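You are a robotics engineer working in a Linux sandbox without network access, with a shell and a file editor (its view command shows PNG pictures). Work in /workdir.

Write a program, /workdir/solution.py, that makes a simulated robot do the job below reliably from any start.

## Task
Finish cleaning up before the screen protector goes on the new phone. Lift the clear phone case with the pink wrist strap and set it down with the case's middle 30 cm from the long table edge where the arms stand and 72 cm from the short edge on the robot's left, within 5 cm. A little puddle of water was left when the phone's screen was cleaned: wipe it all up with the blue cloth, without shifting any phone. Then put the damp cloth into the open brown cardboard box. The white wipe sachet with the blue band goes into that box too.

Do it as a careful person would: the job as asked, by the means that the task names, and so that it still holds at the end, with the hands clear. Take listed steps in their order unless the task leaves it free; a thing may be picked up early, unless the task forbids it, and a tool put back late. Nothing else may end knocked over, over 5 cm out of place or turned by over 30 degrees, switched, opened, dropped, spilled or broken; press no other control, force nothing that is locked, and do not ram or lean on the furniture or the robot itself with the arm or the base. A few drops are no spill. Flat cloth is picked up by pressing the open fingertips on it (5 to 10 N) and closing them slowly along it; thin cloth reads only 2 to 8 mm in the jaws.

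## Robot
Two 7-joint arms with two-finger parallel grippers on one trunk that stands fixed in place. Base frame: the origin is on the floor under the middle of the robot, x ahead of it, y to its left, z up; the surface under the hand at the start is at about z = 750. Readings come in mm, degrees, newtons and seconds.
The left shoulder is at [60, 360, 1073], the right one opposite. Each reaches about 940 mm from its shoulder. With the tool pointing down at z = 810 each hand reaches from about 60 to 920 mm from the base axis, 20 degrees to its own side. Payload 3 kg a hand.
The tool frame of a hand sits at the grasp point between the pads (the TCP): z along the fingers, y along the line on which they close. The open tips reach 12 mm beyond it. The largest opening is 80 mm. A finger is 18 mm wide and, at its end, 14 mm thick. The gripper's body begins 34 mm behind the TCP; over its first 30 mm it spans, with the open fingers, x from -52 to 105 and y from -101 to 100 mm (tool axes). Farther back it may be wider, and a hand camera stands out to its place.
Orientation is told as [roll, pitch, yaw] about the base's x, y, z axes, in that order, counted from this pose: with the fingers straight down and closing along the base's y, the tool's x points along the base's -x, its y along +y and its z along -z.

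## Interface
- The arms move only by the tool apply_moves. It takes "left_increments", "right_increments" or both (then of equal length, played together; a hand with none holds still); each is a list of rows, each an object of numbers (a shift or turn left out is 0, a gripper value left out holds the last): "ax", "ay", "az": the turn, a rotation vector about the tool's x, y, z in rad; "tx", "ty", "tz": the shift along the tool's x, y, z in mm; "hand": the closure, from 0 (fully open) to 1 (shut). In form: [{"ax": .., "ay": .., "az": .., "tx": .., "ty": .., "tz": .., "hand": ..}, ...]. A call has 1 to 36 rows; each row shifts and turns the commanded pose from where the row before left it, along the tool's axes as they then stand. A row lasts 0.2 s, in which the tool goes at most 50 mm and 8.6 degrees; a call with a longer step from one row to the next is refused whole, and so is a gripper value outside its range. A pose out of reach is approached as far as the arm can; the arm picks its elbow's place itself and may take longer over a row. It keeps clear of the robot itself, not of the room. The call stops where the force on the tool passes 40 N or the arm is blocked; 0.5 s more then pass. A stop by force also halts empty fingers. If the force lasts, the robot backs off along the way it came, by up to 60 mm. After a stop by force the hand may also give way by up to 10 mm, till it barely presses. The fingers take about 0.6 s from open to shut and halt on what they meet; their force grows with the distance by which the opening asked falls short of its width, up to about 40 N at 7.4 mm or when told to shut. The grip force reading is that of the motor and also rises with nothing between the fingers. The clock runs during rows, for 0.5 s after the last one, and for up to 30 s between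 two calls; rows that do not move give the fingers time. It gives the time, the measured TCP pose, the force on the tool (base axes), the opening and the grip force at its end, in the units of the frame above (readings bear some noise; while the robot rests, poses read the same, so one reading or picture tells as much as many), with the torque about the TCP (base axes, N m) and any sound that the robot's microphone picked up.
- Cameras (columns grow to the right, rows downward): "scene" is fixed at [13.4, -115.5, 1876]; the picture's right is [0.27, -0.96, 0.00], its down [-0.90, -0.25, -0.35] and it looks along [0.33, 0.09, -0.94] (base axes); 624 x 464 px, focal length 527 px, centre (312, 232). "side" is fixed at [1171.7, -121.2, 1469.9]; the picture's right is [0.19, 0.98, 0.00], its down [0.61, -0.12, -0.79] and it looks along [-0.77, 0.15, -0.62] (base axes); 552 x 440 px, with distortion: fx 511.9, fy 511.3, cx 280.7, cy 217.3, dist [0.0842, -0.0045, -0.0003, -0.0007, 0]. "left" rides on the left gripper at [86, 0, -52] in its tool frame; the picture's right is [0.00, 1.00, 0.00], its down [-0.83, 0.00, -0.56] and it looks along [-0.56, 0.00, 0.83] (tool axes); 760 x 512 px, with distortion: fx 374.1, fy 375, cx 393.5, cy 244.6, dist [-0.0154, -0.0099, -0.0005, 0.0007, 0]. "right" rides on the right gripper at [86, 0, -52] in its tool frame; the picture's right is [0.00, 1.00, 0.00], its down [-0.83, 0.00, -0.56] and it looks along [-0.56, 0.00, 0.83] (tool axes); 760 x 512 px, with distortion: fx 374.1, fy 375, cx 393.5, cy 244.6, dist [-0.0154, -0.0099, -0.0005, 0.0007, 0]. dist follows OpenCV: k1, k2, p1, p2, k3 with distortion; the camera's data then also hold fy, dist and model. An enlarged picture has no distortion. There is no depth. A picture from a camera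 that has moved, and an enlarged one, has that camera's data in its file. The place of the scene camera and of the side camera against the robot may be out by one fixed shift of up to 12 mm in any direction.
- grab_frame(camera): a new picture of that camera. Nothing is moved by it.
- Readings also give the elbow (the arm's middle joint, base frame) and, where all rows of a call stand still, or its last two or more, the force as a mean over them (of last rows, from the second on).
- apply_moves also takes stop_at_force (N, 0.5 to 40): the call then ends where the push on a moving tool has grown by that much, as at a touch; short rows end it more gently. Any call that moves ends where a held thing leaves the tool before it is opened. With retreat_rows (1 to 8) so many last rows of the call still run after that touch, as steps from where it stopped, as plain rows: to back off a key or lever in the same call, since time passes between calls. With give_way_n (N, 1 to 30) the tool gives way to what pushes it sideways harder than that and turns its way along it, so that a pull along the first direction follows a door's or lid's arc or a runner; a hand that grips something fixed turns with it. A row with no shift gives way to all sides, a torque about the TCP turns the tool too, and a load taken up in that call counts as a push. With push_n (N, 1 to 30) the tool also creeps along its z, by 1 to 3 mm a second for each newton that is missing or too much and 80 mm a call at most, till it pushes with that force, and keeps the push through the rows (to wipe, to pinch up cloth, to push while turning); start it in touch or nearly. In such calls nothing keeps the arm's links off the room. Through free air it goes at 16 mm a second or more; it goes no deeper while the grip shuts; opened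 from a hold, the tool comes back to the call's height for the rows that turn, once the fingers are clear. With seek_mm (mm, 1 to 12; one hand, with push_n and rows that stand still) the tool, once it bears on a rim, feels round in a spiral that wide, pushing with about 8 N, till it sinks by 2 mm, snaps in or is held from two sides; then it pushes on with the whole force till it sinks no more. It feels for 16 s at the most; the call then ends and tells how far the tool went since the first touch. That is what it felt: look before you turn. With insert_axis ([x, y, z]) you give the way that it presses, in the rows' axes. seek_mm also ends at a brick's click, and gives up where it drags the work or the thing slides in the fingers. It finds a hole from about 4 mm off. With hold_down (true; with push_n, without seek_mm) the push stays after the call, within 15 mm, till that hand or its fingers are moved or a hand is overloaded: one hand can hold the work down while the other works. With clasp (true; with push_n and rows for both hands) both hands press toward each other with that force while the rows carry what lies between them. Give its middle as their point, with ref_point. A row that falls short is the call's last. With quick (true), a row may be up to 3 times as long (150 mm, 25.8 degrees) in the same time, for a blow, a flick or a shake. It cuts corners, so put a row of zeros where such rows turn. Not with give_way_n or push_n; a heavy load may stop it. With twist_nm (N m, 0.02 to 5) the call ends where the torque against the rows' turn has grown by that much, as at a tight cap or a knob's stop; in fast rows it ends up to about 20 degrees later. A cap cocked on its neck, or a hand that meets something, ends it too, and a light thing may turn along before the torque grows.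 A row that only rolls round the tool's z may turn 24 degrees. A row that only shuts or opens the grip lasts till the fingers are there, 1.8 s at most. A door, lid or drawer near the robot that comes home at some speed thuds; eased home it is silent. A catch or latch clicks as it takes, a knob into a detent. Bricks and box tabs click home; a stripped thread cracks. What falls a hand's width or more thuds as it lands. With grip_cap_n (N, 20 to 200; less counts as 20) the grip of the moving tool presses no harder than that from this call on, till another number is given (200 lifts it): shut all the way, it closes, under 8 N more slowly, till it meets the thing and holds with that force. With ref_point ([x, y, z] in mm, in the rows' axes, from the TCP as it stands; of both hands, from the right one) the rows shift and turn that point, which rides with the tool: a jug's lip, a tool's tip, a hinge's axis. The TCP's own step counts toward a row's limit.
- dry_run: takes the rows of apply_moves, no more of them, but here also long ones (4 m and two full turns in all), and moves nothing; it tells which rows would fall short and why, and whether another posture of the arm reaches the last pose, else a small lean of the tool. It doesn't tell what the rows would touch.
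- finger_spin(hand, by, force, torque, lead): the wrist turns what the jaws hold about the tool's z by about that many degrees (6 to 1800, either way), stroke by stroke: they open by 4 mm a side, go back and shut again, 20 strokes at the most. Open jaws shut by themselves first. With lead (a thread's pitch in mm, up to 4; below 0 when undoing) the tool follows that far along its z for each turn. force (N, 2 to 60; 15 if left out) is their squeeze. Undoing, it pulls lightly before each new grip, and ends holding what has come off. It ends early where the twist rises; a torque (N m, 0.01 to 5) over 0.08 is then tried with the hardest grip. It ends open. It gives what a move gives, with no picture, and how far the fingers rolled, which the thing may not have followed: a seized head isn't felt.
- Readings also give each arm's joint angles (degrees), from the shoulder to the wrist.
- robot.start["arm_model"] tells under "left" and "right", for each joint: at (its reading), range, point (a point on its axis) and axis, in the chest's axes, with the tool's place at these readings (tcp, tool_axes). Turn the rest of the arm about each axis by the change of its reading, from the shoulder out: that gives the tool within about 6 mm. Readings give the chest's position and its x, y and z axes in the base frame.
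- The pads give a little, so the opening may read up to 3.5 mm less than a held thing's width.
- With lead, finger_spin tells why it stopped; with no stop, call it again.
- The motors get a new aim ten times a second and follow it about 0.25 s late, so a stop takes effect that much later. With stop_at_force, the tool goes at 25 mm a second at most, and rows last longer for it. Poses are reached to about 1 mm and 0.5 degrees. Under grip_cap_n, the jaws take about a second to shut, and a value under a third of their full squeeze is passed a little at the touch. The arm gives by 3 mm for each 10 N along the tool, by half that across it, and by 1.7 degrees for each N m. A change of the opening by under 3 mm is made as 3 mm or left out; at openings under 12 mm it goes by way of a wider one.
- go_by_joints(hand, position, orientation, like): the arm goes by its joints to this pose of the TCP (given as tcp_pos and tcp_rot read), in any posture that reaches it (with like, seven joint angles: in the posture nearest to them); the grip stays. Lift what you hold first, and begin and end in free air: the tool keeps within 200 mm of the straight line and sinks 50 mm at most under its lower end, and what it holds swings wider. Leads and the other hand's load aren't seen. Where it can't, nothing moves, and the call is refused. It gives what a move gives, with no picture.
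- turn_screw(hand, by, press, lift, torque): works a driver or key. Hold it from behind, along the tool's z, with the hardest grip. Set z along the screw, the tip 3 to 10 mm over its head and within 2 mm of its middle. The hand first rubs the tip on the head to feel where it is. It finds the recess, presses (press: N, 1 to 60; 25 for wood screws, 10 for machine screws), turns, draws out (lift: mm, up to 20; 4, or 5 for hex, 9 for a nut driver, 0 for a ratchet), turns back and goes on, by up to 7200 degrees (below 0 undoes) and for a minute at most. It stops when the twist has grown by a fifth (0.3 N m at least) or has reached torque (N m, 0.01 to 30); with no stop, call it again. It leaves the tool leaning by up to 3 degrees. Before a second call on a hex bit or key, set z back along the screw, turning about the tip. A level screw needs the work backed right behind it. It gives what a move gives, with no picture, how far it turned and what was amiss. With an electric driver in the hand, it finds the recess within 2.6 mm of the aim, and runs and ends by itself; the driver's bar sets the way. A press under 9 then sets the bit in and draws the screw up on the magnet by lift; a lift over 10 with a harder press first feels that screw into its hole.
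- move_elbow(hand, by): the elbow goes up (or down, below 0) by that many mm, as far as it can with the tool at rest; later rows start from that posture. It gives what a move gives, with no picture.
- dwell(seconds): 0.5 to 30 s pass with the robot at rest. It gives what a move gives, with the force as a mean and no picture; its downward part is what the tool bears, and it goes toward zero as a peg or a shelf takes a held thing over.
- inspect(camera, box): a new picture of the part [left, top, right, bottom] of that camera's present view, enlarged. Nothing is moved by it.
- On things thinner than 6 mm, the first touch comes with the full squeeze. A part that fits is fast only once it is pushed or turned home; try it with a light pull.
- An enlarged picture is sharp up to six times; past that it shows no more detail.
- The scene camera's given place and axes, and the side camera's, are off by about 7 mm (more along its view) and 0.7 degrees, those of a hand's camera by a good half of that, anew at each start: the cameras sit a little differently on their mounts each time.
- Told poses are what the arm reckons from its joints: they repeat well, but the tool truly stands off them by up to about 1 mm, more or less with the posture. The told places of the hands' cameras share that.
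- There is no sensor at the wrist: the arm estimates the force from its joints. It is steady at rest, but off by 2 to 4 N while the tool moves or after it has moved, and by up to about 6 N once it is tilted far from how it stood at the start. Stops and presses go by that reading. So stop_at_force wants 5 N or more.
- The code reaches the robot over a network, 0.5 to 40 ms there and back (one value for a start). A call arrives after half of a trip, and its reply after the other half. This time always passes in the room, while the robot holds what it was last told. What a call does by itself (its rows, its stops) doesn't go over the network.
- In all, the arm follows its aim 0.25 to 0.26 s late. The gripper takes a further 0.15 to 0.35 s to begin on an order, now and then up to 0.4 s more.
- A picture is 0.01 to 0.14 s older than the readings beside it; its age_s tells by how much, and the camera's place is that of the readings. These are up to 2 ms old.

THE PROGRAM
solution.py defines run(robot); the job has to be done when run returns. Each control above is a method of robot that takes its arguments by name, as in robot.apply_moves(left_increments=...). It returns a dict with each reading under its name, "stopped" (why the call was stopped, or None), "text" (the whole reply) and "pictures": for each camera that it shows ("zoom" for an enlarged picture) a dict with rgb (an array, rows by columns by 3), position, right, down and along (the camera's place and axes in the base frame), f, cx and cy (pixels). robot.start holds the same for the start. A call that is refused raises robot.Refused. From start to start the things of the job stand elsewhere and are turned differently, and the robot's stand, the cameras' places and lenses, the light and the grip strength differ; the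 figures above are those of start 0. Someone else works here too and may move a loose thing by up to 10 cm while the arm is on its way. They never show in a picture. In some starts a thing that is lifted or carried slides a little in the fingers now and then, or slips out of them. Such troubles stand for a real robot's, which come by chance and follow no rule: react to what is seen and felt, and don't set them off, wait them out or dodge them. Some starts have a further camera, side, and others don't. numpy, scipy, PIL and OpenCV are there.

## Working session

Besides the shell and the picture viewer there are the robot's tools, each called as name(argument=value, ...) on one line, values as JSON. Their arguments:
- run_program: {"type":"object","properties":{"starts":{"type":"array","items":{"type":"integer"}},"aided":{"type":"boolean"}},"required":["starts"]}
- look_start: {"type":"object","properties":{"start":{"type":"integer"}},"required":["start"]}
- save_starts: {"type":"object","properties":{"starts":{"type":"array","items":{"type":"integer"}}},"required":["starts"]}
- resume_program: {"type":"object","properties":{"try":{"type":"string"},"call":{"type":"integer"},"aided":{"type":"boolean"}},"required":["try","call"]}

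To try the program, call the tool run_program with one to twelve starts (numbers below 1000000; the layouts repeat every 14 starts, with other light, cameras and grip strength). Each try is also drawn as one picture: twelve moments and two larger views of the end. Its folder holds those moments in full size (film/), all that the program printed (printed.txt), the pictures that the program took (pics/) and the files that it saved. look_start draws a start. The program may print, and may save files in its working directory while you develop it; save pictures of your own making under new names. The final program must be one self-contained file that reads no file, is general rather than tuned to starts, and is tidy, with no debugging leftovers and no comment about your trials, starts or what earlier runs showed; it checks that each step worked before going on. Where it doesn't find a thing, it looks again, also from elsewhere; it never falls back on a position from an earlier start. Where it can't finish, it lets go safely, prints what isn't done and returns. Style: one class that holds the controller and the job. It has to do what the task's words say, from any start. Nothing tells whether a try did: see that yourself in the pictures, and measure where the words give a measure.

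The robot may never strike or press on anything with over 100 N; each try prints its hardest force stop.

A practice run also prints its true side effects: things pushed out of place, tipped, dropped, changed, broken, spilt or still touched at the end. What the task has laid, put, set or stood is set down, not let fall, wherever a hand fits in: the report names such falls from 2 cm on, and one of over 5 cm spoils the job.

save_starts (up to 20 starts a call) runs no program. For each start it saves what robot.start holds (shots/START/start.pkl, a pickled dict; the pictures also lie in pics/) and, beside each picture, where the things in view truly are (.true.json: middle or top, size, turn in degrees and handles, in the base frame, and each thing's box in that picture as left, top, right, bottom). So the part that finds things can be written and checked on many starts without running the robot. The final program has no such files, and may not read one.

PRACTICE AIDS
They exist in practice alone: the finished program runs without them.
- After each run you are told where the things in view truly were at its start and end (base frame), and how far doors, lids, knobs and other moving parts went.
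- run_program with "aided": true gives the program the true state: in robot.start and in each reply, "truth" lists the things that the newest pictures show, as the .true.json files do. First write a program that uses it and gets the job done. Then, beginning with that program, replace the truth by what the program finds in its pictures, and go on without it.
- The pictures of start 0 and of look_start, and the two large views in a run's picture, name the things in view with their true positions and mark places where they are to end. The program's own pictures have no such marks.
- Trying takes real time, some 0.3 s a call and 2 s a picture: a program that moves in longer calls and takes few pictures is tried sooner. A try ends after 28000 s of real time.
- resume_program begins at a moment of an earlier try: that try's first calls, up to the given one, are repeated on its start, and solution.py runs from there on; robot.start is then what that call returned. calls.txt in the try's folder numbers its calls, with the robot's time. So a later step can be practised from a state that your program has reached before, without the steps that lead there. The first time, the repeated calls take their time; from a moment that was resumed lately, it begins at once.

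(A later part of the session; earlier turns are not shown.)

View /workdir/view/a.png

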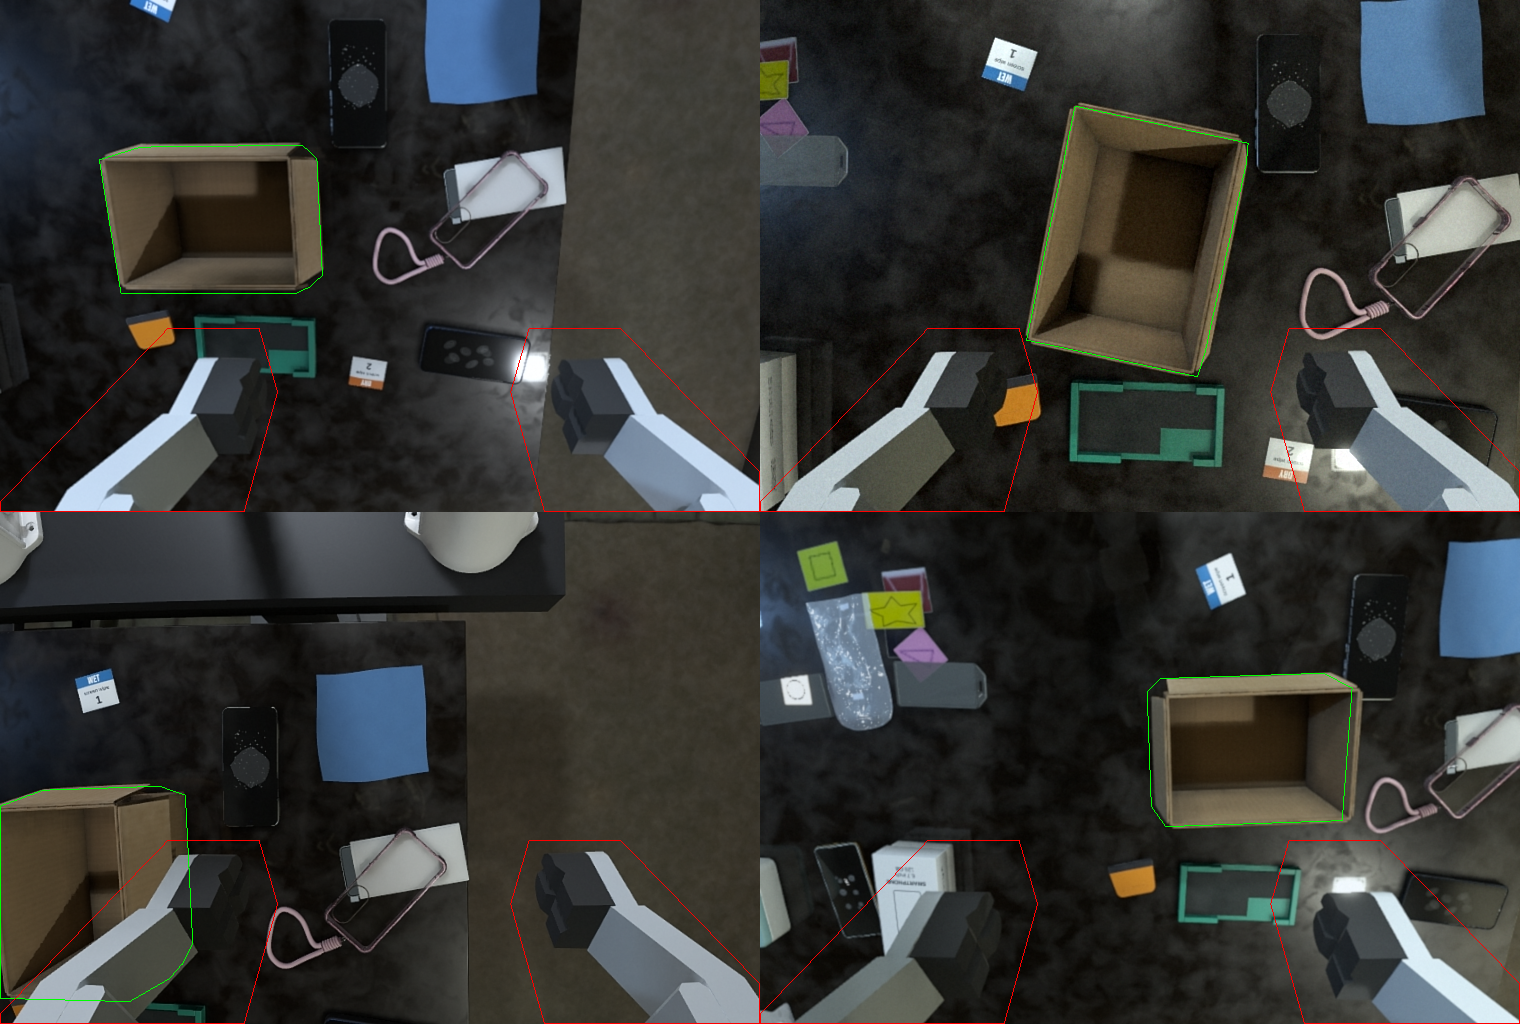

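```bash
cd /workdir && ls -la . src dev runs && cat src/a_head.py
```

```text
.:
total 48
drwxr-xr-x  9 agent agent 4096 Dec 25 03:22 .
drwxr-xr-x 22 root  root  4096 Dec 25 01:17 ..
drwxr-xr-x  2 agent agent 4096 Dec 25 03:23 dev
drwxr-xr-x  2 agent agent 4096 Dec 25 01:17 pics
drwxr-xr-x 37 agent agent 4096 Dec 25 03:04 runs
drwxr-xr-x 16 agent agent 4096 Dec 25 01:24 shots
-rw-r--r--  1 agent agent 6819 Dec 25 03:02 solution.py
drwxr-xr-x  2 agent agent 4096 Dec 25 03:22 src
drwxr-xr-x  3 agent agent 4096 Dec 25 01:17 start0
-rw-r--r--  1 agent agent  701 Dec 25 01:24 tools_overview.py
drwxr-xr-x  2 agent agent 4096 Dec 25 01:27 view

dev:
total 84
drwxr-xr-x 2 agent agent 4096 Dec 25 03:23 .
drwxr-xr-x 9 agent agent 4096 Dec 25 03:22 ..
-rw-r--r-- 1 agent agent 3899 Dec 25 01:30 base.py
-rw-r--r-- 1 agent agent 1080 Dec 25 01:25 e1.py
-rw-r--r-- 1 agent agent 2920 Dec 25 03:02 e10.py
-rw-r--r-- 1 agent agent 1586 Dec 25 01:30 e2.py
-rw-r--r-- 1 agent agent  919 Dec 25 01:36 e3.py
-rw-r--r-- 1 agent agent  914 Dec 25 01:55 e4.py
-rw-r--r-- 1 agent agent  552 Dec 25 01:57 e5.py
-rw-r--r-- 1 agent agent 1998 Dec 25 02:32 e6.py
-rw-r--r-- 1 agent agent  993 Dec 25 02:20 e7.py
-rw-r--r-- 1 agent agent 2073 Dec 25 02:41 e8.py
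-rw-r--r-- 1 agent agent 2065 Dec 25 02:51 e9.py
-rw-r--r-- 1 agent agent 1239 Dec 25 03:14 f1.py
-rw-r--r-- 1 agent agent  964 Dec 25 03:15 f2.py
-rw-r--r-- 1 agent agent 1533 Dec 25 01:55 fit.py
-rw-r--r-- 1 agent agent  884 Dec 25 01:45 geo.py
-rw-r--r-- 1 agent agent  653 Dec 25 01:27 mont.py
-rw-r--r-- 1 agent agent  943 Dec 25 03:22 off.py
-rw-r--r-- 1 agent agent 1087 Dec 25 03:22 t1.py
-rw-r--r-- 1 agent agent  691 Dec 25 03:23 t2.py

runs:
total 148
drwxr-xr-x 37 agent agent 4096 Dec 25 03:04 .
drwxr-xr-x  9 agent agent 4096 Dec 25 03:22 ..
drwxr-xr-x  4 agent agent 4096 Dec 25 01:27 002_start0
drwxr-xr-x  4 agent agent 4096 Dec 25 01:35 003_start0
drwxr-xr-x  4 agent agent 4096 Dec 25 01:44 004_start0
drwxr-xr-x  4 agent agent 4096 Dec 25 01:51 005_start0
drwxr-xr-x  4 agent agent 4096 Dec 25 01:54 006_start0
drwxr-xr-x  4 agent agent 4096 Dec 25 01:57 007_start0
drwxr-xr-x  4 agent agent 4096 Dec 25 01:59 008_start0
drwxr-xr-x  4 agent agent 4096 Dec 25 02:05 009_start2
drwxr-xr-x  4 agent agent 4096 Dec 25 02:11 010_start2
drwxr-xr-x  4 agent agent 4096 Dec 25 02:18 011_start2
drwxr-xr-x  4 agent agent 4096 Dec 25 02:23 012_start2
drwxr-xr-x  4 agent agent 4096 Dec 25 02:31 013_start2
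drwxr-xr-x  4 agent agent 4096 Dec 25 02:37 014_start2
drwxr-xr-x  4 agent agent 4096 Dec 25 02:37 014_start6
drwxr-xr-x  4 agent agent 4096 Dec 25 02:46 015_start14
drwxr-xr-x  4 agent agent 4096 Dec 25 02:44 015_start15
drwxr-xr-x  4 agent agent 4096 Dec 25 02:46 015_start16
drwxr-xr-x  4 agent agent 4096 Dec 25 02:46 015_start17
drwxr-xr-x  4 agent agent 4096 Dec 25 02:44 015_start18
drwxr-xr-x  4 agent agent 4096 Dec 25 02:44 015_start19
drwxr-xr-x  4 agent agent 4096 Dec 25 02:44 015_start20
drwxr-xr-x  4 agent agent 4096 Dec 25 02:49 016_start21
drwxr-xr-x  4 agent agent 4096 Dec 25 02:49 016_start22
drwxr-xr-x  4 agent agent 4096 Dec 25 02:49 016_start23
drwxr-xr-x  4 agent agent 4096 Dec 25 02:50 016_start24
drwxr-xr-x  4 agent agent 4096 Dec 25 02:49 016_start25
drwxr-xr-x  4 agent agent 4096 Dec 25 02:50 016_start26
drwxr-xr-x  4 agent agent 4096 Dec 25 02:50 016_start27
drwxr-xr-x  4 agent agent 4096 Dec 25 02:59 017_start28
drwxr-xr-x  4 agent agent 4096 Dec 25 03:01 017_start30
drwxr-xr-x  4 agent agent 4096 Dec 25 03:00 017_start33
drwxr-xr-x  4 agent agent 4096 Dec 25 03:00 017_start34
drwxr-xr-x  4 agent agent 4096 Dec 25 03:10 018_start33
drwxr-xr-x  4 agent agent 4096 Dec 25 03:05 018_start47
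drwxr-xr-x  4 agent agent 4096 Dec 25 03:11 018_start61

src:
total 44
drwxr-xr-x 2 agent agent  4096 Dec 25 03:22 .
drwxr-xr-x 9 agent agent  4096 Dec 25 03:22 ..
-rw-r--r-- 1 agent agent  6770 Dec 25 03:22 a_head.py
-rw-r--r-- 1 agent agent  6660 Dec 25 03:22 b_motion.py
-rw-r--r-- 1 agent agent 19613 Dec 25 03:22 c_vision.py
"""Clear the desk before a screen protector goes on.

The case is moved to its place, the puddle is wiped off the phone, and the cloth and the wet-wipe
sachet go into the box. Everything is found with the two hand cameras. Lengths are in mm and angles
in degrees; a "pose" on the table is (x, y, heading) in the base frame.
"""
import itertools

import cv2
import numpy as np
from scipy import ndimage
from scipy.spatial.transform import Rotation


class DeskCleanup:
    """Controller, vision and job. A step that goes wrong raises RuntimeError and is tried again."""

    # Heights.
    TABLE = 750.0
    TIP = 12.0
    ON_TABLE = TABLE + TIP
    RIM = TABLE + 130.0
    OVER_BOX = RIM + 45.0
    SCREEN = TABLE + 10.0

    # The robot.
    SHOULDER = {"left": np.array([60.0, 360.0]), "right": np.array([60.0, -360.0])}
    PARK = {"left": ((330.0, 650.0, 1150.0), 30.0), "right": ((330.0, -650.0, 1150.0), -30.0)}
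    WRIST_MIDDLE = {"left": -45.0, "right": 45.0}
    WRIST_SWING = 145.0
    WRIST_HEIGHT = 207.0
    REACH = (250.0, 775.0)
    CAMERA_PLACE = np.array([86.0, 0.0, -52.0])
    CAMERA_AXIS = np.array([-0.56, 0.0, 0.83])
    CAMERA_DOWN_PITCH = 34.0
    HAND_BLOCKS = (
        ((-10, 10), (-56, 56), (-32, 12)),
        ((-20, 20), (-102, 102), (-108, -32)),
        ((-53, -28), (-16, 16), (-80, -37)),
        ((74, 108), (-14, 14), (-80, -41)),
        ((-45, 45), (-45, 45), (-230, -105)),
        ((-25, 25), (-90, 90), (-155, -112)),
    )

    # The things, as half sizes along and across their heading.
    CASE = (86.0, 42.0)
    CASE_WALL = 41.0
    STRAP_LENGTH = 115.0
    PHONE = (82.0, 38.0)
    SACHET = (25.0, 27.5)
    SACHET_BAND = 16.0
    BOX_RIM = np.array([105.0, 77.5])
    BOX_FLAPS = np.array([122.5, 94.0])
    FLAP_DROP = 73.0
    CLOTH = (76.0, 76.0)

    # The job.
    GOAL_FROM_EDGES = (300.0, -720.0)
    GOAL_TOLERANCE = 22.0
    BOX_MARGIN = 14.0
    SEAT_ANGLE = 32.0
    SURVEY = (("left", (380.0, 250.0), 520.0, 0.0), ("left", (620.0, 200.0), 560.0, 12.0),
              ("right", (380.0, -250.0), 520.0, 0.0), ("right", (620.0, -250.0), 560.0, 12.0))

    def __init__(self, robot):
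        self.robot = robot
        self.state = robot.start
        self.hand_points = np.array([
            point for block in self.HAND_BLOCKS for point in itertools.product(
                *(np.linspace(low, high, int(np.ceil((high - low) / 25)) + 1) for low, high in block))])
        self.table = None
        self.box = None
        self.clutter = None
        self.places = {}
        self.grips = {}
        self.surveys = 0
        self.case_lifted = False
        self.wipes = 0

    # ------------------------------------------------------------------ geometry

    @staticmethod
    def axes(yaw, pitch=0.0, roll=0.0):
        """The tool's axes as columns; a positive pitch raises the camera's side."""
        turn = Rotation.from_euler("xyz", [roll, pitch, yaw], degrees=True)
        return turn.as_matrix() @ np.diag([-1.0, 1.0, -1.0])

    @staticmethod
    def spin(angle):
        cos, sin = np.cos(np.radians(angle)), np.sin(np.radians(angle))
        return np.array([[cos, -sin], [sin, cos]])

    @staticmethod
    def wrap(angle, period=360.0):
        return (angle + period / 2) % period - period / 2

    @staticmethod
    def at_height(points, z):
        points = np.asarray(points, float)
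        return np.concatenate([points, np.full(points.shape[:-1] + (1,), float(z))], axis=-1)

    @staticmethod
    def corners(half):
        return np.array([[1, 1], [1, -1], [-1, -1], [-1, 1]]) * np.asarray(half)

    @staticmethod
    def lattice(along, across):
        return np.stack(np.meshgrid(along, across, indexing="ij"), axis=-1)

    @staticmethod
    def gap(first, second):
        return float(np.hypot(first[0] - second[0], first[1] - second[1]))

    def to_base(self, pose, points):
        return np.asarray(points, float) @ self.spin(pose[2]).T + np.asarray(pose[:2])

    def to_local(self, pose, points):
        return (np.asarray(points, float) - np.asarray(pose[:2])) @ self.spin(pose[2])

    def outside(self, pose, half, points, radius=0.0):
        """Signed distance of points from a rounded rectangle, below zero inside it."""
        excess = np.abs(self.to_local(pose, points)) - np.asarray(half) + radius
        return np.linalg.norm(np.maximum(excess, 0), axis=-1) + np.minimum(excess.max(-1), 0) - radius

    def on_table(self, points):
        """How far points lie inside the table's near and left edges."""
        local = self.to_local(self.table, points)
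        return np.minimum(local[..., 0], -local[..., 1])

    def from_box(self, points):
        """Distance of points in space from the box, whose flaps hang outward from its rim."""
        above = points[..., 2] - self.RIM
        flare = np.clip(-above / self.FLAP_DROP, 0, 1) * (self.BOX_FLAPS - self.BOX_RIM).max()
        aside = self.outside(self.box, self.BOX_RIM, points[..., :2]) - flare
        return np.where(above > 0, np.hypot(np.maximum(aside, 0), above), aside)

    def from_things(self, points, but=()):
        """Distance of points on the table from the known flat things."""
        nearest = np.full(np.shape(points)[:-1], np.inf)
        for name, half in (("phone", self.PHONE), ("sachet", self.SACHET), ("cloth", self.CLOTH),
                           ("case", self.CASE)):
            if name in self.places and name not in but:
                distance = self.outside(self.places[name], half, points)
                nearest = np.minimum(nearest, np.abs(distance) if name == "case" else distance)
        return nearest

    def hand_clearance(self, position, yaw, pitch=0.0):
        """Distance between the box and the hand, for one TCP position or an array of them."""
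        body = self.hand_points @ self.axes(yaw, pitch).T
        return self.from_box(np.asarray(position, float)[..., None, :] + body).min(-1)

    def wrist_turn(self, hand, position, yaw):
        """How far the wrist stands from the middle of its range at that TCP position and yaw."""
        arm = np.asarray(position, float)[..., :2] - self.SHOULDER[hand]
        bearing = np.degrees(np.arctan2(arm[..., 1], arm[..., 0]))
        return self.wrap(yaw - bearing - self.WRIST_MIDDLE[hand]), bearing + self.WRIST_MIDDLE[hand]

    def reaches(self, hand, position, yaw, pitch=0.0):
        wrist = np.asarray(position, float) - self.WRIST_HEIGHT * self.axes(yaw, pitch)[:, 2]
        span = np.linalg.norm(wrist[..., :2] - self.SHOULDER[hand], axis=-1)
        turn = self.wrist_turn(hand, position, yaw)[0]
        return (span >= self.REACH[0]) & (span <= self.REACH[1]) & (np.abs(turn) <= self.WRIST_SWING)

    def nearest_hand(self, place):
        return "left" if place[1] > 0 else "right"
```

```bash
cd /workdir && cat src/b_motion.py
```

```text
    # ------------------------------------------------------------------ motion

    def position(self, hand):
        return np.array(self.state[hand + "_tcp_pos"], float)

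    def yaw(self, hand):
        return self.state[hand + "_tcp_rot"][2]

    def pitch(self, hand):
        return self.state[hand + "_tcp_rot"][1]

    def opening(self, hand):
        return self.state[hand + "_opening"]

    def holds(self, hand):
        """Whether the jaws still read the width of the thing that they took."""
        return hand in self.grips and self.opening(hand) > self.grips[hand]["least"]

    def play(self, hand, rows, **options):
        """Run rows on one arm and return why they stopped early, if they did."""
        for first in range(0, len(rows), 36):
            self.state = self.robot.apply_moves(**{hand + "_increments": rows[first:first + 36]}, **options)
            if self.state["stopped"]:
                break
        stopped = self.state["stopped"]
        if hand in self.grips:
            if stopped and "left the tool" in stopped:
                self.state = self.robot.dwell(seconds=1.0)
            if not self.holds(hand):
                raise RuntimeError("the %s slipped out of the fingers" % self.grips.pop(hand)["name"])
        return stopped

    def path_rows(self, hand, target, yaw, pitch, step):
        """Rows for a straight move that starts and ends gently and keeps the wrist in its range."""
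        start = self.position(hand)
        roll0, pitch0, yaw0 = self.state[hand + "_tcp_rot"]
        first = np.array([sum(self.wrist_turn(hand, start, yaw0)), pitch0, roll0])
        last = np.array([sum(self.wrist_turn(hand, target, yaw)), pitch, 0.0])
        count = int(np.ceil(max(np.linalg.norm(target - start) / step, np.linalg.norm(last - first) / 8, 1)))
        shares = np.array([0.5] + [1.0] * (count - 1) + [0.5] if count > 1 else [1.0])
        rows, frame, done = [], self.axes(*first), 0.0
        for share in shares / shares.sum():
            done += share
            following = self.axes(*(first + (last - first) * done))
            shift = frame.T @ (target - start) * share
            turn = Rotation.from_matrix(frame.T @ following).as_rotvec()
            rows.append(dict(zip(("tx", "ty", "tz", "ax", "ay", "az"), map(float, (*shift, *turn)))))
            frame = following
        return rows

    def move(self, hand, target, yaw=None, pitch=0.0, step=45.0, opening=None):
        """Move in a straight line through free air and check the arrival."""
        target = np.array(target, float)
        yaw = self.yaw(hand) if yaw is None else yaw
        for _ in range(3):
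            rows = self.path_rows(hand, target, yaw, pitch, step)
            if opening is not None:
                rows[0]["hand"] = 1 - opening / 80
            stopped = self.play(hand, rows)
            if stopped and "left the tool" not in stopped:
                raise RuntimeError("the %s arm was stopped: %s" % (hand, stopped))
            if np.linalg.norm(self.position(hand) - target) < 6 and abs(self.wrap(self.yaw(hand) - yaw)) < 4:
                return
        raise RuntimeError("the %s hand does not reach its aim" % hand)

    def rise(self, hand, z, step=35.0):
        here = self.position(hand)
        if here[2] < z - 3:
            self.move(hand, (here[0], here[1], z), pitch=self.pitch(hand), step=step)

    def park(self, hand):
        place, yaw = self.PARK[hand]
        if np.linalg.norm(self.position(hand) - place) > 20:
            self.rise(hand, self.OVER_BOX + 40)
            self.move(hand, place, yaw, opening=80.0)

    def travel(self, hand, target, yaw, pitch=0.0, opening=None, alone=True):
        """Go up, across and down, so that the hand passes over the box."""
        if alone:
            self.park("right" if hand == "left" else "left")
        self.rise(hand, self.OVER_BOX)
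        self.move(hand, (target[0], target[1], max(target[2], self.OVER_BOX)), yaw, pitch, opening=opening)
        if target[2] < self.OVER_BOX:
            self.move(hand, target, yaw, pitch, step=30.0)

    def shift_rows(self, hand, shift, step):
        """Rows for a shift in base axes from the commanded pose, which keeps a push as it is."""
        count = max(1, int(np.ceil(np.linalg.norm(shift) / step)))
        local = self.axes(*self.state[hand + "_tcp_rot"][::-1]).T @ np.array(shift, float) / count
        return [dict(zip(("tx", "ty", "tz"), map(float, local))) for _ in range(count)]

    def touch_down(self, hand, lowest, step=1.0):
        """Sink slowly until the hand bears on something, at most to that height."""
        for _ in range(3):
            depth = self.position(hand)[2] - lowest
            stopped = self.play(hand, self.shift_rows(hand, (0, 0, -depth), step), stop_at_force=5)
            if not stopped:
                raise RuntimeError("the %s hand met nothing on its way down" % hand)
            if "as much as was asked" in stopped:
                return self.position(hand)[2]
        raise RuntimeError("the %s hand could not touch down gently" % hand)

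    def set_jaws(self, hand, opening):
        self.grips.pop(hand, None)
        self.play(hand, [{"hand": 1 - opening / 80}, {}])

    def take(self, hand, name, least, most):
        """Note a thing as held if the jaws read a fitting width."""
        if not least < self.opening(hand) < most:
            raise RuntimeError("the jaws missed the %s" % name)
        self.grips[hand] = {"name": name, "least": least, "from": self.position(hand), "yaw": self.yaw(hand)}

    def recover(self):
        """Put back what is still held, then free the fingers and raise both hands."""
        for hand in self.SHOULDER:
            try:
                if self.holds(hand):
                    grip = self.grips[hand]
                    if self.gap(self.position(hand), grip["from"]) > 30:
                        self.rise(hand, self.RIM + 160)
                        self.move(hand, (*grip["from"][:2], self.RIM + 160), grip["yaw"])
                    self.move(hand, grip["from"] + (0, 0, 15), grip["yaw"], step=20.0)
                    self.touch_down(hand, self.ON_TABLE - 4)
            except (RuntimeError, self.robot.Refused) as trouble:
                print("While putting back:", trouble)
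            try:
                if self.position(hand)[2] < self.OVER_BOX - 3 or hand in self.grips:
                    self.set_jaws(hand, min(80.0, max(self.opening(hand) + 20, 30.0)))
                    self.rise(hand, self.OVER_BOX, step=20.0)
            except (RuntimeError, self.robot.Refused) as trouble:
                print("While backing off:", trouble)
```

```bash
cd /workdir && cat src/c_vision.py
```

```text
    # ------------------------------------------------------------------ pictures

    @staticmethod
    def project(picture, points):
        """Pixel positions of points in the base frame."""
        ray = np.asarray(points, float) - picture["position"]
        depth = np.maximum(ray @ picture["along"], 1.0)
        x = np.clip(ray @ picture["right"] / depth, -1.6, 1.6)
        y = np.clip(ray @ picture["down"] / depth, -1.6, 1.6)
        if picture.get("dist") is not None:
            k1, k2, p1, p2, k3 = picture["dist"]
            r = x * x + y * y
            gain = 1 + r * (k1 + r * (k2 + r * k3))
            x, y = (x * gain + 2 * p1 * x * y + p2 * (r + 2 * x * x),
                    y * gain + 2 * p2 * x * y + p1 * (r + 2 * y * y))
        return np.stack([picture["cx"] + picture["f"] * x,
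                         picture["cy"] + picture.get("fy", picture["f"]) * y], axis=-1)

    def silhouette(self, picture, points):
        """Mask of the convex body spanned by points in the base frame."""
        mask = np.zeros(picture["rgb"].shape[:2], np.uint8)
        hull = cv2.convexHull(np.round(self.project(picture, points) * 8).astype(np.int32))
        return cv2.fillConvexPoly(mask, hull, 1, shift=3) > 0

    def mask_fingers(self, picture, hand):
        """Add to the picture which of its pixels the fingers leave free."""
        half = self.opening(hand) / 2
        frame = self.axes(*self.state[hand + "_tcp_rot"][::-1])
        outline = np.array([(x, half + y, z) for x in (-13, 14)
                            for y, z in ((-5, 16), (19, 16), (-5, -34), (32, -34))])
        picture["free"] = ~np.any([self.silhouette(picture, self.position(hand) + outline * (1, side, 1) @ frame.T)
                                   for side in (-1, 1)], axis=0)
        return picture

    def grab(self, hand):
        return self.mask_fingers(dict(self.robot.grab_frame(camera=hand)["pictures"][hand]), hand)

    def enlarge(self, hand, picture, points):
        """An enlarged picture of the part of the present view that shows these points."""
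        pixels = self.project(picture, points)
        size = picture["rgb"].shape[1::-1]
        low, high = np.clip(pixels.min(0), 0, size).astype(int), np.clip(pixels.max(0), 0, size).astype(int)
        if (high - low).min() < 30:
            return picture
        reply = self.robot.inspect(camera=hand, box=[*map(int, low), *map(int, high)])
        return self.mask_fingers(dict(reply["pictures"]["zoom"]), hand)

    def look(self, hand, place, distance, tilt=0.0, yaw=0.0, alone=True):
        """Take a picture of a place on the table, straight down or tilted forward."""
        pitch = self.CAMERA_DOWN_PITCH - tilt
        frame = self.axes(yaw, pitch)
        camera = np.array([place[0], place[1], self.TABLE]) - distance * frame @ self.CAMERA_AXIS
        self.travel(hand, camera - frame @ self.CAMERA_PLACE, yaw, pitch, opening=80.0, alone=alone)
        return self.grab(hand)

    def look_at(self, hand, place, distance):
        """Look at a place from as nearly above it as the arm comfortably gets."""
        arm = np.array(place[:2]) - self.SHOULDER[hand]
        span = np.linalg.norm(arm)
        if span <= 640:
            return self.look(hand, self.SHOULDER[hand] + arm * max(1.0, 250 / span), distance)
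        tilt = min(30.0, np.degrees(np.arctan2(span - 640, distance)) + 5)
        return self.look(hand, place, distance, tilt, np.degrees(np.arctan2(arm[1], arm[0])))

    def top_view(self, picture, pose, half, z, res):
        """The level z as seen from above, with rows along the pose's heading and columns across it."""
        grid = self.lattice(*(np.arange(-reach, reach + res / 2, res) for reach in half))
        points = self.to_base(pose, grid)
        pixels = self.project(picture, self.at_height(points, z)).astype(np.float32)
        source = picture["rgb"].astype(np.float32)
        pixels_per_cell = res * picture["f"] / max(picture["position"][2] - z, 50.0)
        if pixels_per_cell > 1.2:
            source = cv2.GaussianBlur(source, (0, 0), 0.35 * pixels_per_cell)
        rgb = cv2.remap(source, pixels, None, cv2.INTER_LINEAR, borderMode=cv2.BORDER_REPLICATE)
        free = cv2.remap(picture["free"].astype(np.uint8), pixels, None, cv2.INTER_NEAREST) > 0
        return {"rgb": rgb, "free": free, "points": points, "grid": grid, "res": res}

    @staticmethod
    def disc(size):
        size = max(3, int(round(size)) | 1)
        return cv2.getStructuringElement(cv2.MORPH_ELLIPSE, (size, size))

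    @staticmethod
    def blueness(rgb):
        return np.clip(((rgb[..., 2] - rgb[..., 0]) / (rgb[..., 2] + rgb[..., 0] + 60) - 0.14) / 0.08, 0, 1)

    @staticmethod
    def pinkness(rgb):
        return ((rgb[..., 0] + rgb[..., 2]) / 2 - rgb[..., 1]) / (rgb.mean(-1) + 30)

    @staticmethod
    def edges(view, level, weak):
        """Direction of rising brightness, of length near 1 on any edge stronger than `weak` a cell."""
        smooth = cv2.GaussianBlur(np.log(level + 15), (0, 0), 0.9)
        rise = np.stack(np.gradient(smooth))
        return rise / np.sqrt((rise ** 2).sum(0) + weak ** 2) * view["free"]

    # ------------------------------------------------------------------ finding the things

    def evidence(self, name, view):
        """Maps of what speaks for the outline of that thing."""
        rgb = view["rgb"]
        if name == "case":
            pink = self.pinkness(cv2.GaussianBlur(rgb, (0, 0), max(0.7, 1.2 / view["res"])))
            ridge = cv2.morphologyEx(pink, cv2.MORPH_TOPHAT, self.disc(15 / view["res"]))
            return [np.clip((ridge - 0.015) / 0.05, 0, 1) * view["free"]]
        if name == "phone":
            along, across = self.edges(view, rgb.mean(-1), 0.03)
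            return [along ** 2 - across ** 2, 2 * along * across]
        return [*self.edges(view, rgb[..., 2], 0.05), self.blueness(rgb) * view["free"]]

    def template(self, name, heading, res):
        """Filters that go with the maps of evidence; a full match scores about 1."""
        half, radius = {"case": (np.subtract(self.CASE, 1), 11), "phone": (self.PHONE, 9)}.get(name, (self.SACHET, 0))
        cells = int((np.hypot(*half) + 10) / res)
        grid = self.lattice(*[np.arange(-cells, cells + 1) * res] * 2)
        distance = self.outside((0, 0, heading), half, grid, radius)
        width = max(0.8 * res, 1.3)
        line = np.exp(-0.5 * (distance / width) ** 2)
        line /= line.sum()
        if name == "case":
            flanks = np.exp(-0.5 * ((np.abs(distance) - 8) / width) ** 2)
            return [line - 0.7 * flanks / flanks.sum()]
        along, across = np.gradient(distance, res)
        if name == "phone":
            return [line * (along ** 2 - across ** 2), line * 2 * along * across]
        inside = distance < -1
        band = inside & (self.to_local((0, 0, heading), grid)[..., 0] > half[0] - self.SACHET_BAND)
        body = inside & ~band
        if name == "sachet back":
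            return [-line * along, -line * across, -0.5 * inside / inside.sum()]
        return [-0.6 * line * along, -0.6 * line * across, 0.5 * (band / band.sum() - body / body.sum())]

    def match(self, name, picture, centre, reach, headings, res, z, count=1):
        """The best few poses of a thing within reach of a centre, each with its score."""
        border = 42 if name.startswith("sachet") else 106
        view = self.top_view(picture, (centre[0], centre[1], 0), np.add(reach, border), z, res)
        maps = [layer.astype(np.float32) for layer in self.evidence(name, view)]
        scores = np.array([sum(cv2.filter2D(layer, -1, kernel.astype(np.float32), borderType=cv2.BORDER_CONSTANT)
                               for layer, kernel in zip(maps, self.template(name, heading, res)))
                           for heading in headings])
        best = np.where((np.abs(view["grid"]) <= reach).all(-1), scores.max(0), -1)
        found = []
        for _ in range(count):
            cell = np.unravel_index(best.argmax(), best.shape)
            place = view["points"][cell]
            found.append((best[cell], np.array([*place, headings[scores[:, cell[0], cell[1]].argmax()]])))
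            best[np.linalg.norm(view["points"] - place, axis=-1) < 40] = -1
        return found

    def candidates(self, name, picture, near, z, least):
        """Well fitting poses of a thing, best first: near a place, or anywhere in the picture."""
        centre, reach = (near, (130, 130)) if near is not None else (picture["position"], (480, 520))
        headings = np.arange(0, 360, 10) if name.startswith("sachet") else np.arange(0, 180, 4)
        found = []
        for score, pose in self.match(name, picture, centre, reach, headings, 2.0, z, 2 if near is not None else 5):
            if score > 0.6 * least and self.on_table(pose[:2]) > -15:
                fine = pose[2] + np.arange(-1, 1.01, 0.2) * (headings[1] * 0.75)
                found += self.match(name, picture, pose, (5, 5), fine, 1.0, z)
        return sorted((item for item in found if item[0] > least), key=lambda item: -item[0])

    def see_case(self, picture, near=None):
        """Pose of the case, heading toward its strap."""
        for score, pose in self.candidates("case", picture, near, self.TABLE + 9, 0.4):
            view = self.top_view(picture, pose, (200, 100), self.TABLE + 5, 2.0)
            pink = self.pinkness(cv2.GaussianBlur(view["rgb"], (0, 0), 1.0))
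            strap = (pink > np.median(pink) + 0.045) & view["free"] & (view["rgb"].mean(-1) > 45)
            along = view["grid"][..., 0]
            lead = strap[along > self.CASE[0] + 8].sum() - strap[along < -self.CASE[0] - 8].sum()
            if near is not None and abs(self.wrap(pose[2] - near[2], 180)) < 10 and self.gap(pose, near) < 20:
                lead += 150 * np.cos(np.radians(pose[2] - near[2]))
            return score, np.array([*pose[:2], self.wrap(pose[2] + 180 * (lead < 0))])
        return None

    def see_phone(self, picture, near=None):
        """Pose of the wet phone; a phone that is not yet known has to show its puddle."""
        for score, pose in self.candidates("phone", picture, near, self.SCREEN, 0.3):
            if (near is not None and self.gap(pose, near) < 20) or len(self.see_water(picture, pose, 20.0)):
                return score, pose
        return None

    def see_water(self, picture, phone, least):
        """Points of the screen, in the phone's own axes, under grey patches at least that wide."""
        view = self.top_view(picture, phone, np.subtract(self.PHONE, 3), self.SCREEN, 0.5)
        level = np.log(cv2.GaussianBlur(view["rgb"].mean(-1), (0, 0), 1.5) + 15)
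        patches = cv2.morphologyEx(level, cv2.MORPH_OPEN, self.disc(least / 0.5))
        glass = ndimage.grey_opening(patches, size=(151, 1))
        wet = (patches - glass > 0.25) & view["free"] & (self.blueness(view["rgb"]) < 0.5)
        return view["grid"][wet]

    def see_sachet(self, picture, near=None, z=TABLE + 1.5):
        """Pose of the sachet, heading toward its blue band; near its last place also face down."""
        for score, pose in self.candidates("sachet", picture, near, z, 0.6):
            if self.is_white(picture, pose, z, (-20, 5)):
                return score, pose
        if near is not None:
            for score, pose in self.candidates("sachet back", picture, near, z, 0.72):
                if all(self.is_white(picture, pose, z, part) for part in ((-21, -12), (-12, 12), (12, 21))):
                    return 0.5 * score, pose
        return None

    def is_white(self, picture, pose, z, part):
        """Whether that stretch of a sachet's face is colourless and lighter than the table round it."""
        view = self.top_view(picture, pose, (40, 40), z, 1.0)
        along, across = view["grid"][..., 0], np.abs(view["grid"][..., 1])
        face = np.median(view["rgb"][(along > part[0]) & (along < part[1]) & (across < 22)], axis=0)
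        around = np.percentile(view["rgb"].mean(-1)[np.abs(view["grid"]).max(-1) > 33], 30)
        return np.ptp(face) < 0.36 * face.max() and face[0] < 1.2 * face[2] and face.mean() > 1.25 * around + 10

    def cloth_patch(self, picture, centre, reach):
        """The largest sharply bounded blue patch, as a top view with its mask."""
        view = self.top_view(picture, (centre[0], centre[1], 0), reach, self.TABLE + 3, 2.0)
        blue = self.blueness(cv2.GaussianBlur(view["rgb"], (0, 0), 1.0)) > 0.6
        blue = cv2.morphologyEx((blue & view["free"]).astype(np.uint8), cv2.MORPH_OPEN, self.disc(5))
        labels, count = ndimage.label(blue)
        tint = view["rgb"][..., 2] - view["rgb"][..., 0]
        for label in 1 + np.argsort(-np.bincount(labels.ravel(), minlength=count + 1)[1:]):
            patch = (labels == label).astype(np.uint8)
            if patch.sum() * 4 < 2000:
                break
            ring = (cv2.dilate(patch, self.disc(13)) > cv2.dilate(patch, self.disc(5))) & view["free"]
            if ring.any() and np.percentile(tint[ring], 70) < 0.3 * np.median(tint[patch > 0]):
                return dict(view, mask=ndimage.binary_fill_holes(patch))
        return None

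    def see_cloth(self, picture, near=None):
        """Pose of the blue cloth, scored by the area that shows."""
        centre, reach = (near, (220, 220)) if near is not None else (picture["position"], (480, 520))
        view = self.cloth_patch(picture, centre, reach)
        if view is None:
            return None
        points = view["points"][view["mask"]]
        heading = cv2.minAreaRect(points.astype(np.float32))[2]
        return len(points), np.array([*points.mean(0), self.wrap(heading, 90)])

    def box_outline(self, pose):
        low = self.RIM - self.FLAP_DROP
        levels = ((self.BOX_RIM, self.RIM), (self.BOX_RIM, self.TABLE),
                  ((self.BOX_FLAPS[0], self.BOX_RIM[1]), low), ((self.BOX_RIM[0], self.BOX_FLAPS[1]), low))
        return np.vstack([self.at_height(self.to_base(pose, self.corners(half)), z) for half, z in levels])

    def cardboard(self, picture):
        """Per pixel +1 for cardboard brown, -1 for anything else and 0 where the view is blocked."""
        rgb = cv2.GaussianBlur(picture["rgb"].astype(np.float32), (0, 0), 1.5)
        red, green, blue = rgb[..., 0], rgb[..., 1], rgb[..., 2]
        warmth = (red - blue) / (red + blue + 70)
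        redness = (red - green) / (red + green + 70)
        brown = np.minimum((warmth - 0.115) / 0.03, (redness - 0.045) / 0.015)
        return np.clip(brown, -1, 1) * (picture["free"] & (self.blueness(rgb) < 0.9))

    def see_box(self, pictures, near=None):
        """Pose of the box from its brown silhouette, and the share of the silhouette that is brown."""
        maps = [self.cardboard(picture) for picture in pictures]

        def support(pose):
            return sum(brown[self.silhouette(picture, self.box_outline(pose))].sum()
                       for picture, brown in zip(pictures, maps))

        if near is None:
            grid = self.lattice(np.arange(200, 1000, 10.0), np.arange(-700, 700, 10.0))
            votes = sum(cv2.remap(brown, self.project(picture, self.at_height(grid, self.RIM - 40)).astype(np.float32),
                                  None, cv2.INTER_NEAREST) for picture, brown in zip(pictures, maps))
            votes = cv2.blur(np.where(self.on_table(grid) > 0, votes, -1), (17, 17))
            near = grid[np.unravel_index(votes.argmax(), votes.shape)]
        fits = []
        for heading in (near[2:] if len(near) > 2 else (0, 45, 90, 135)):
            pose = np.array([near[0], near[1], heading], float)
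            score = support(pose)
            for step in (16, 8, 4, 2, 1):
                for _ in range(12):
                    trials = pose + np.vstack([np.eye(3), -np.eye(3)]) * (step, step, step / 2)
                    scores = [support(trial) for trial in trials]
                    if max(scores) <= score:
                        break
                    score, pose = max(scores), trials[np.argmax(scores)]
            fits.append((score, pose))
        score, pose = max(fits, key=lambda fit: fit[0])
        seen = sum(np.abs(brown[self.silhouette(picture, self.box_outline(pose))]).sum()
                   for picture, brown in zip(pictures, maps))
        return pose if seen > 5000 and score > 0.6 * seen else None

    def line_profile(self, picture, pose, half):
        """For each line along the pose's heading, the share of it that shows as an edge."""
        view = self.top_view(picture, pose, half, self.TABLE, 2.0)
        free = cv2.erode(view["free"].astype(np.uint8), self.disc(5)) > 0
        along, across = self.edges(view, view["rgb"][..., :2].mean(-1), 0.03)
        share = ((across ** 2 - along ** 2) * free).sum(0) / np.maximum(free.sum(0), 0.6 * len(free))
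        return share, view["points"][len(free) // 2]

    def see_table(self, pictures):
        """Pose of the table's near left corner, from its two edges in the survey pictures."""
        left_edges, near_edges = [], []
        for picture in pictures:
            x, y = picture["position"][:2]
            if y > 0:
                lines = []
                for heading in np.arange(-10, 10.1, 0.5):
                    share, points = self.line_profile(picture, (x + 130, 450, heading), (240, 260))
                    lines.append((share.max(), heading, *points[share.argmax()]))
                if max(lines)[0] > 0.45:
                    left_edges.append(max(lines)[1:])
        if not left_edges:
            return None
        heading, *on_left = np.mean(left_edges, axis=0)
        for picture in pictures:
            x, y = picture["position"][:2]
            if x < 470:
                middle = np.clip(y, -100, on_left[1] - 330)
                profiles = [self.line_profile(picture, (300, middle, heading - 90 + lean), (320, 130))
                            for lean in (0, -0.5, 0.5, -1, 1)]
                share = np.max([profile[0] for profile in profiles], axis=0)
                peaks = np.flatnonzero((share > 0.4) & (share == ndimage.maximum_filter1d(share, 5)))
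                if len(peaks):
                    near_edges.append(profiles[0][1][peaks[-1]])
        if not near_edges:
            return None
        ahead = self.to_local((0, 0, heading), near_edges)[:, 0]
        aside = self.to_local((0, 0, heading), on_left)[1]
        return np.array([*self.to_base((0, 0, heading), (ahead[ahead > ahead.max() - 18].mean(), aside)), heading])

    def see_clutter(self, pictures, centre, reach):
        """A map of the sharp outlines that show on the table in every picture that covers them."""
        seen, marked = False, True
        for picture in pictures:
            view = self.top_view(picture, (centre[0], centre[1], 0), reach, self.TABLE + 2, 2.0)
            strength = (self.edges(view, view["rgb"].max(-1), 0.09) ** 2).sum(0)
            outline = cv2.dilate((strength > 0.5).astype(np.uint8), self.disc(5)) > 0
            seen, marked = seen | view["free"], marked & (outline | ~view["free"])
        mask = cv2.morphologyEx((seen & marked).astype(np.uint8), cv2.MORPH_CLOSE, self.disc(9))
        return {"mask": mask, "origin": view["points"][0, 0]}

    @staticmethod
    def cluttered(clutter, points):
        """The share of these points (along their last but one axis) that lie on clutter."""
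        cells = np.round((points - clutter["origin"]) / 2.0).astype(int)
        cells = np.clip(cells, 0, np.subtract(clutter["mask"].shape, 1))
        return clutter["mask"][cells[..., 0], cells[..., 1]].mean(-1)
```

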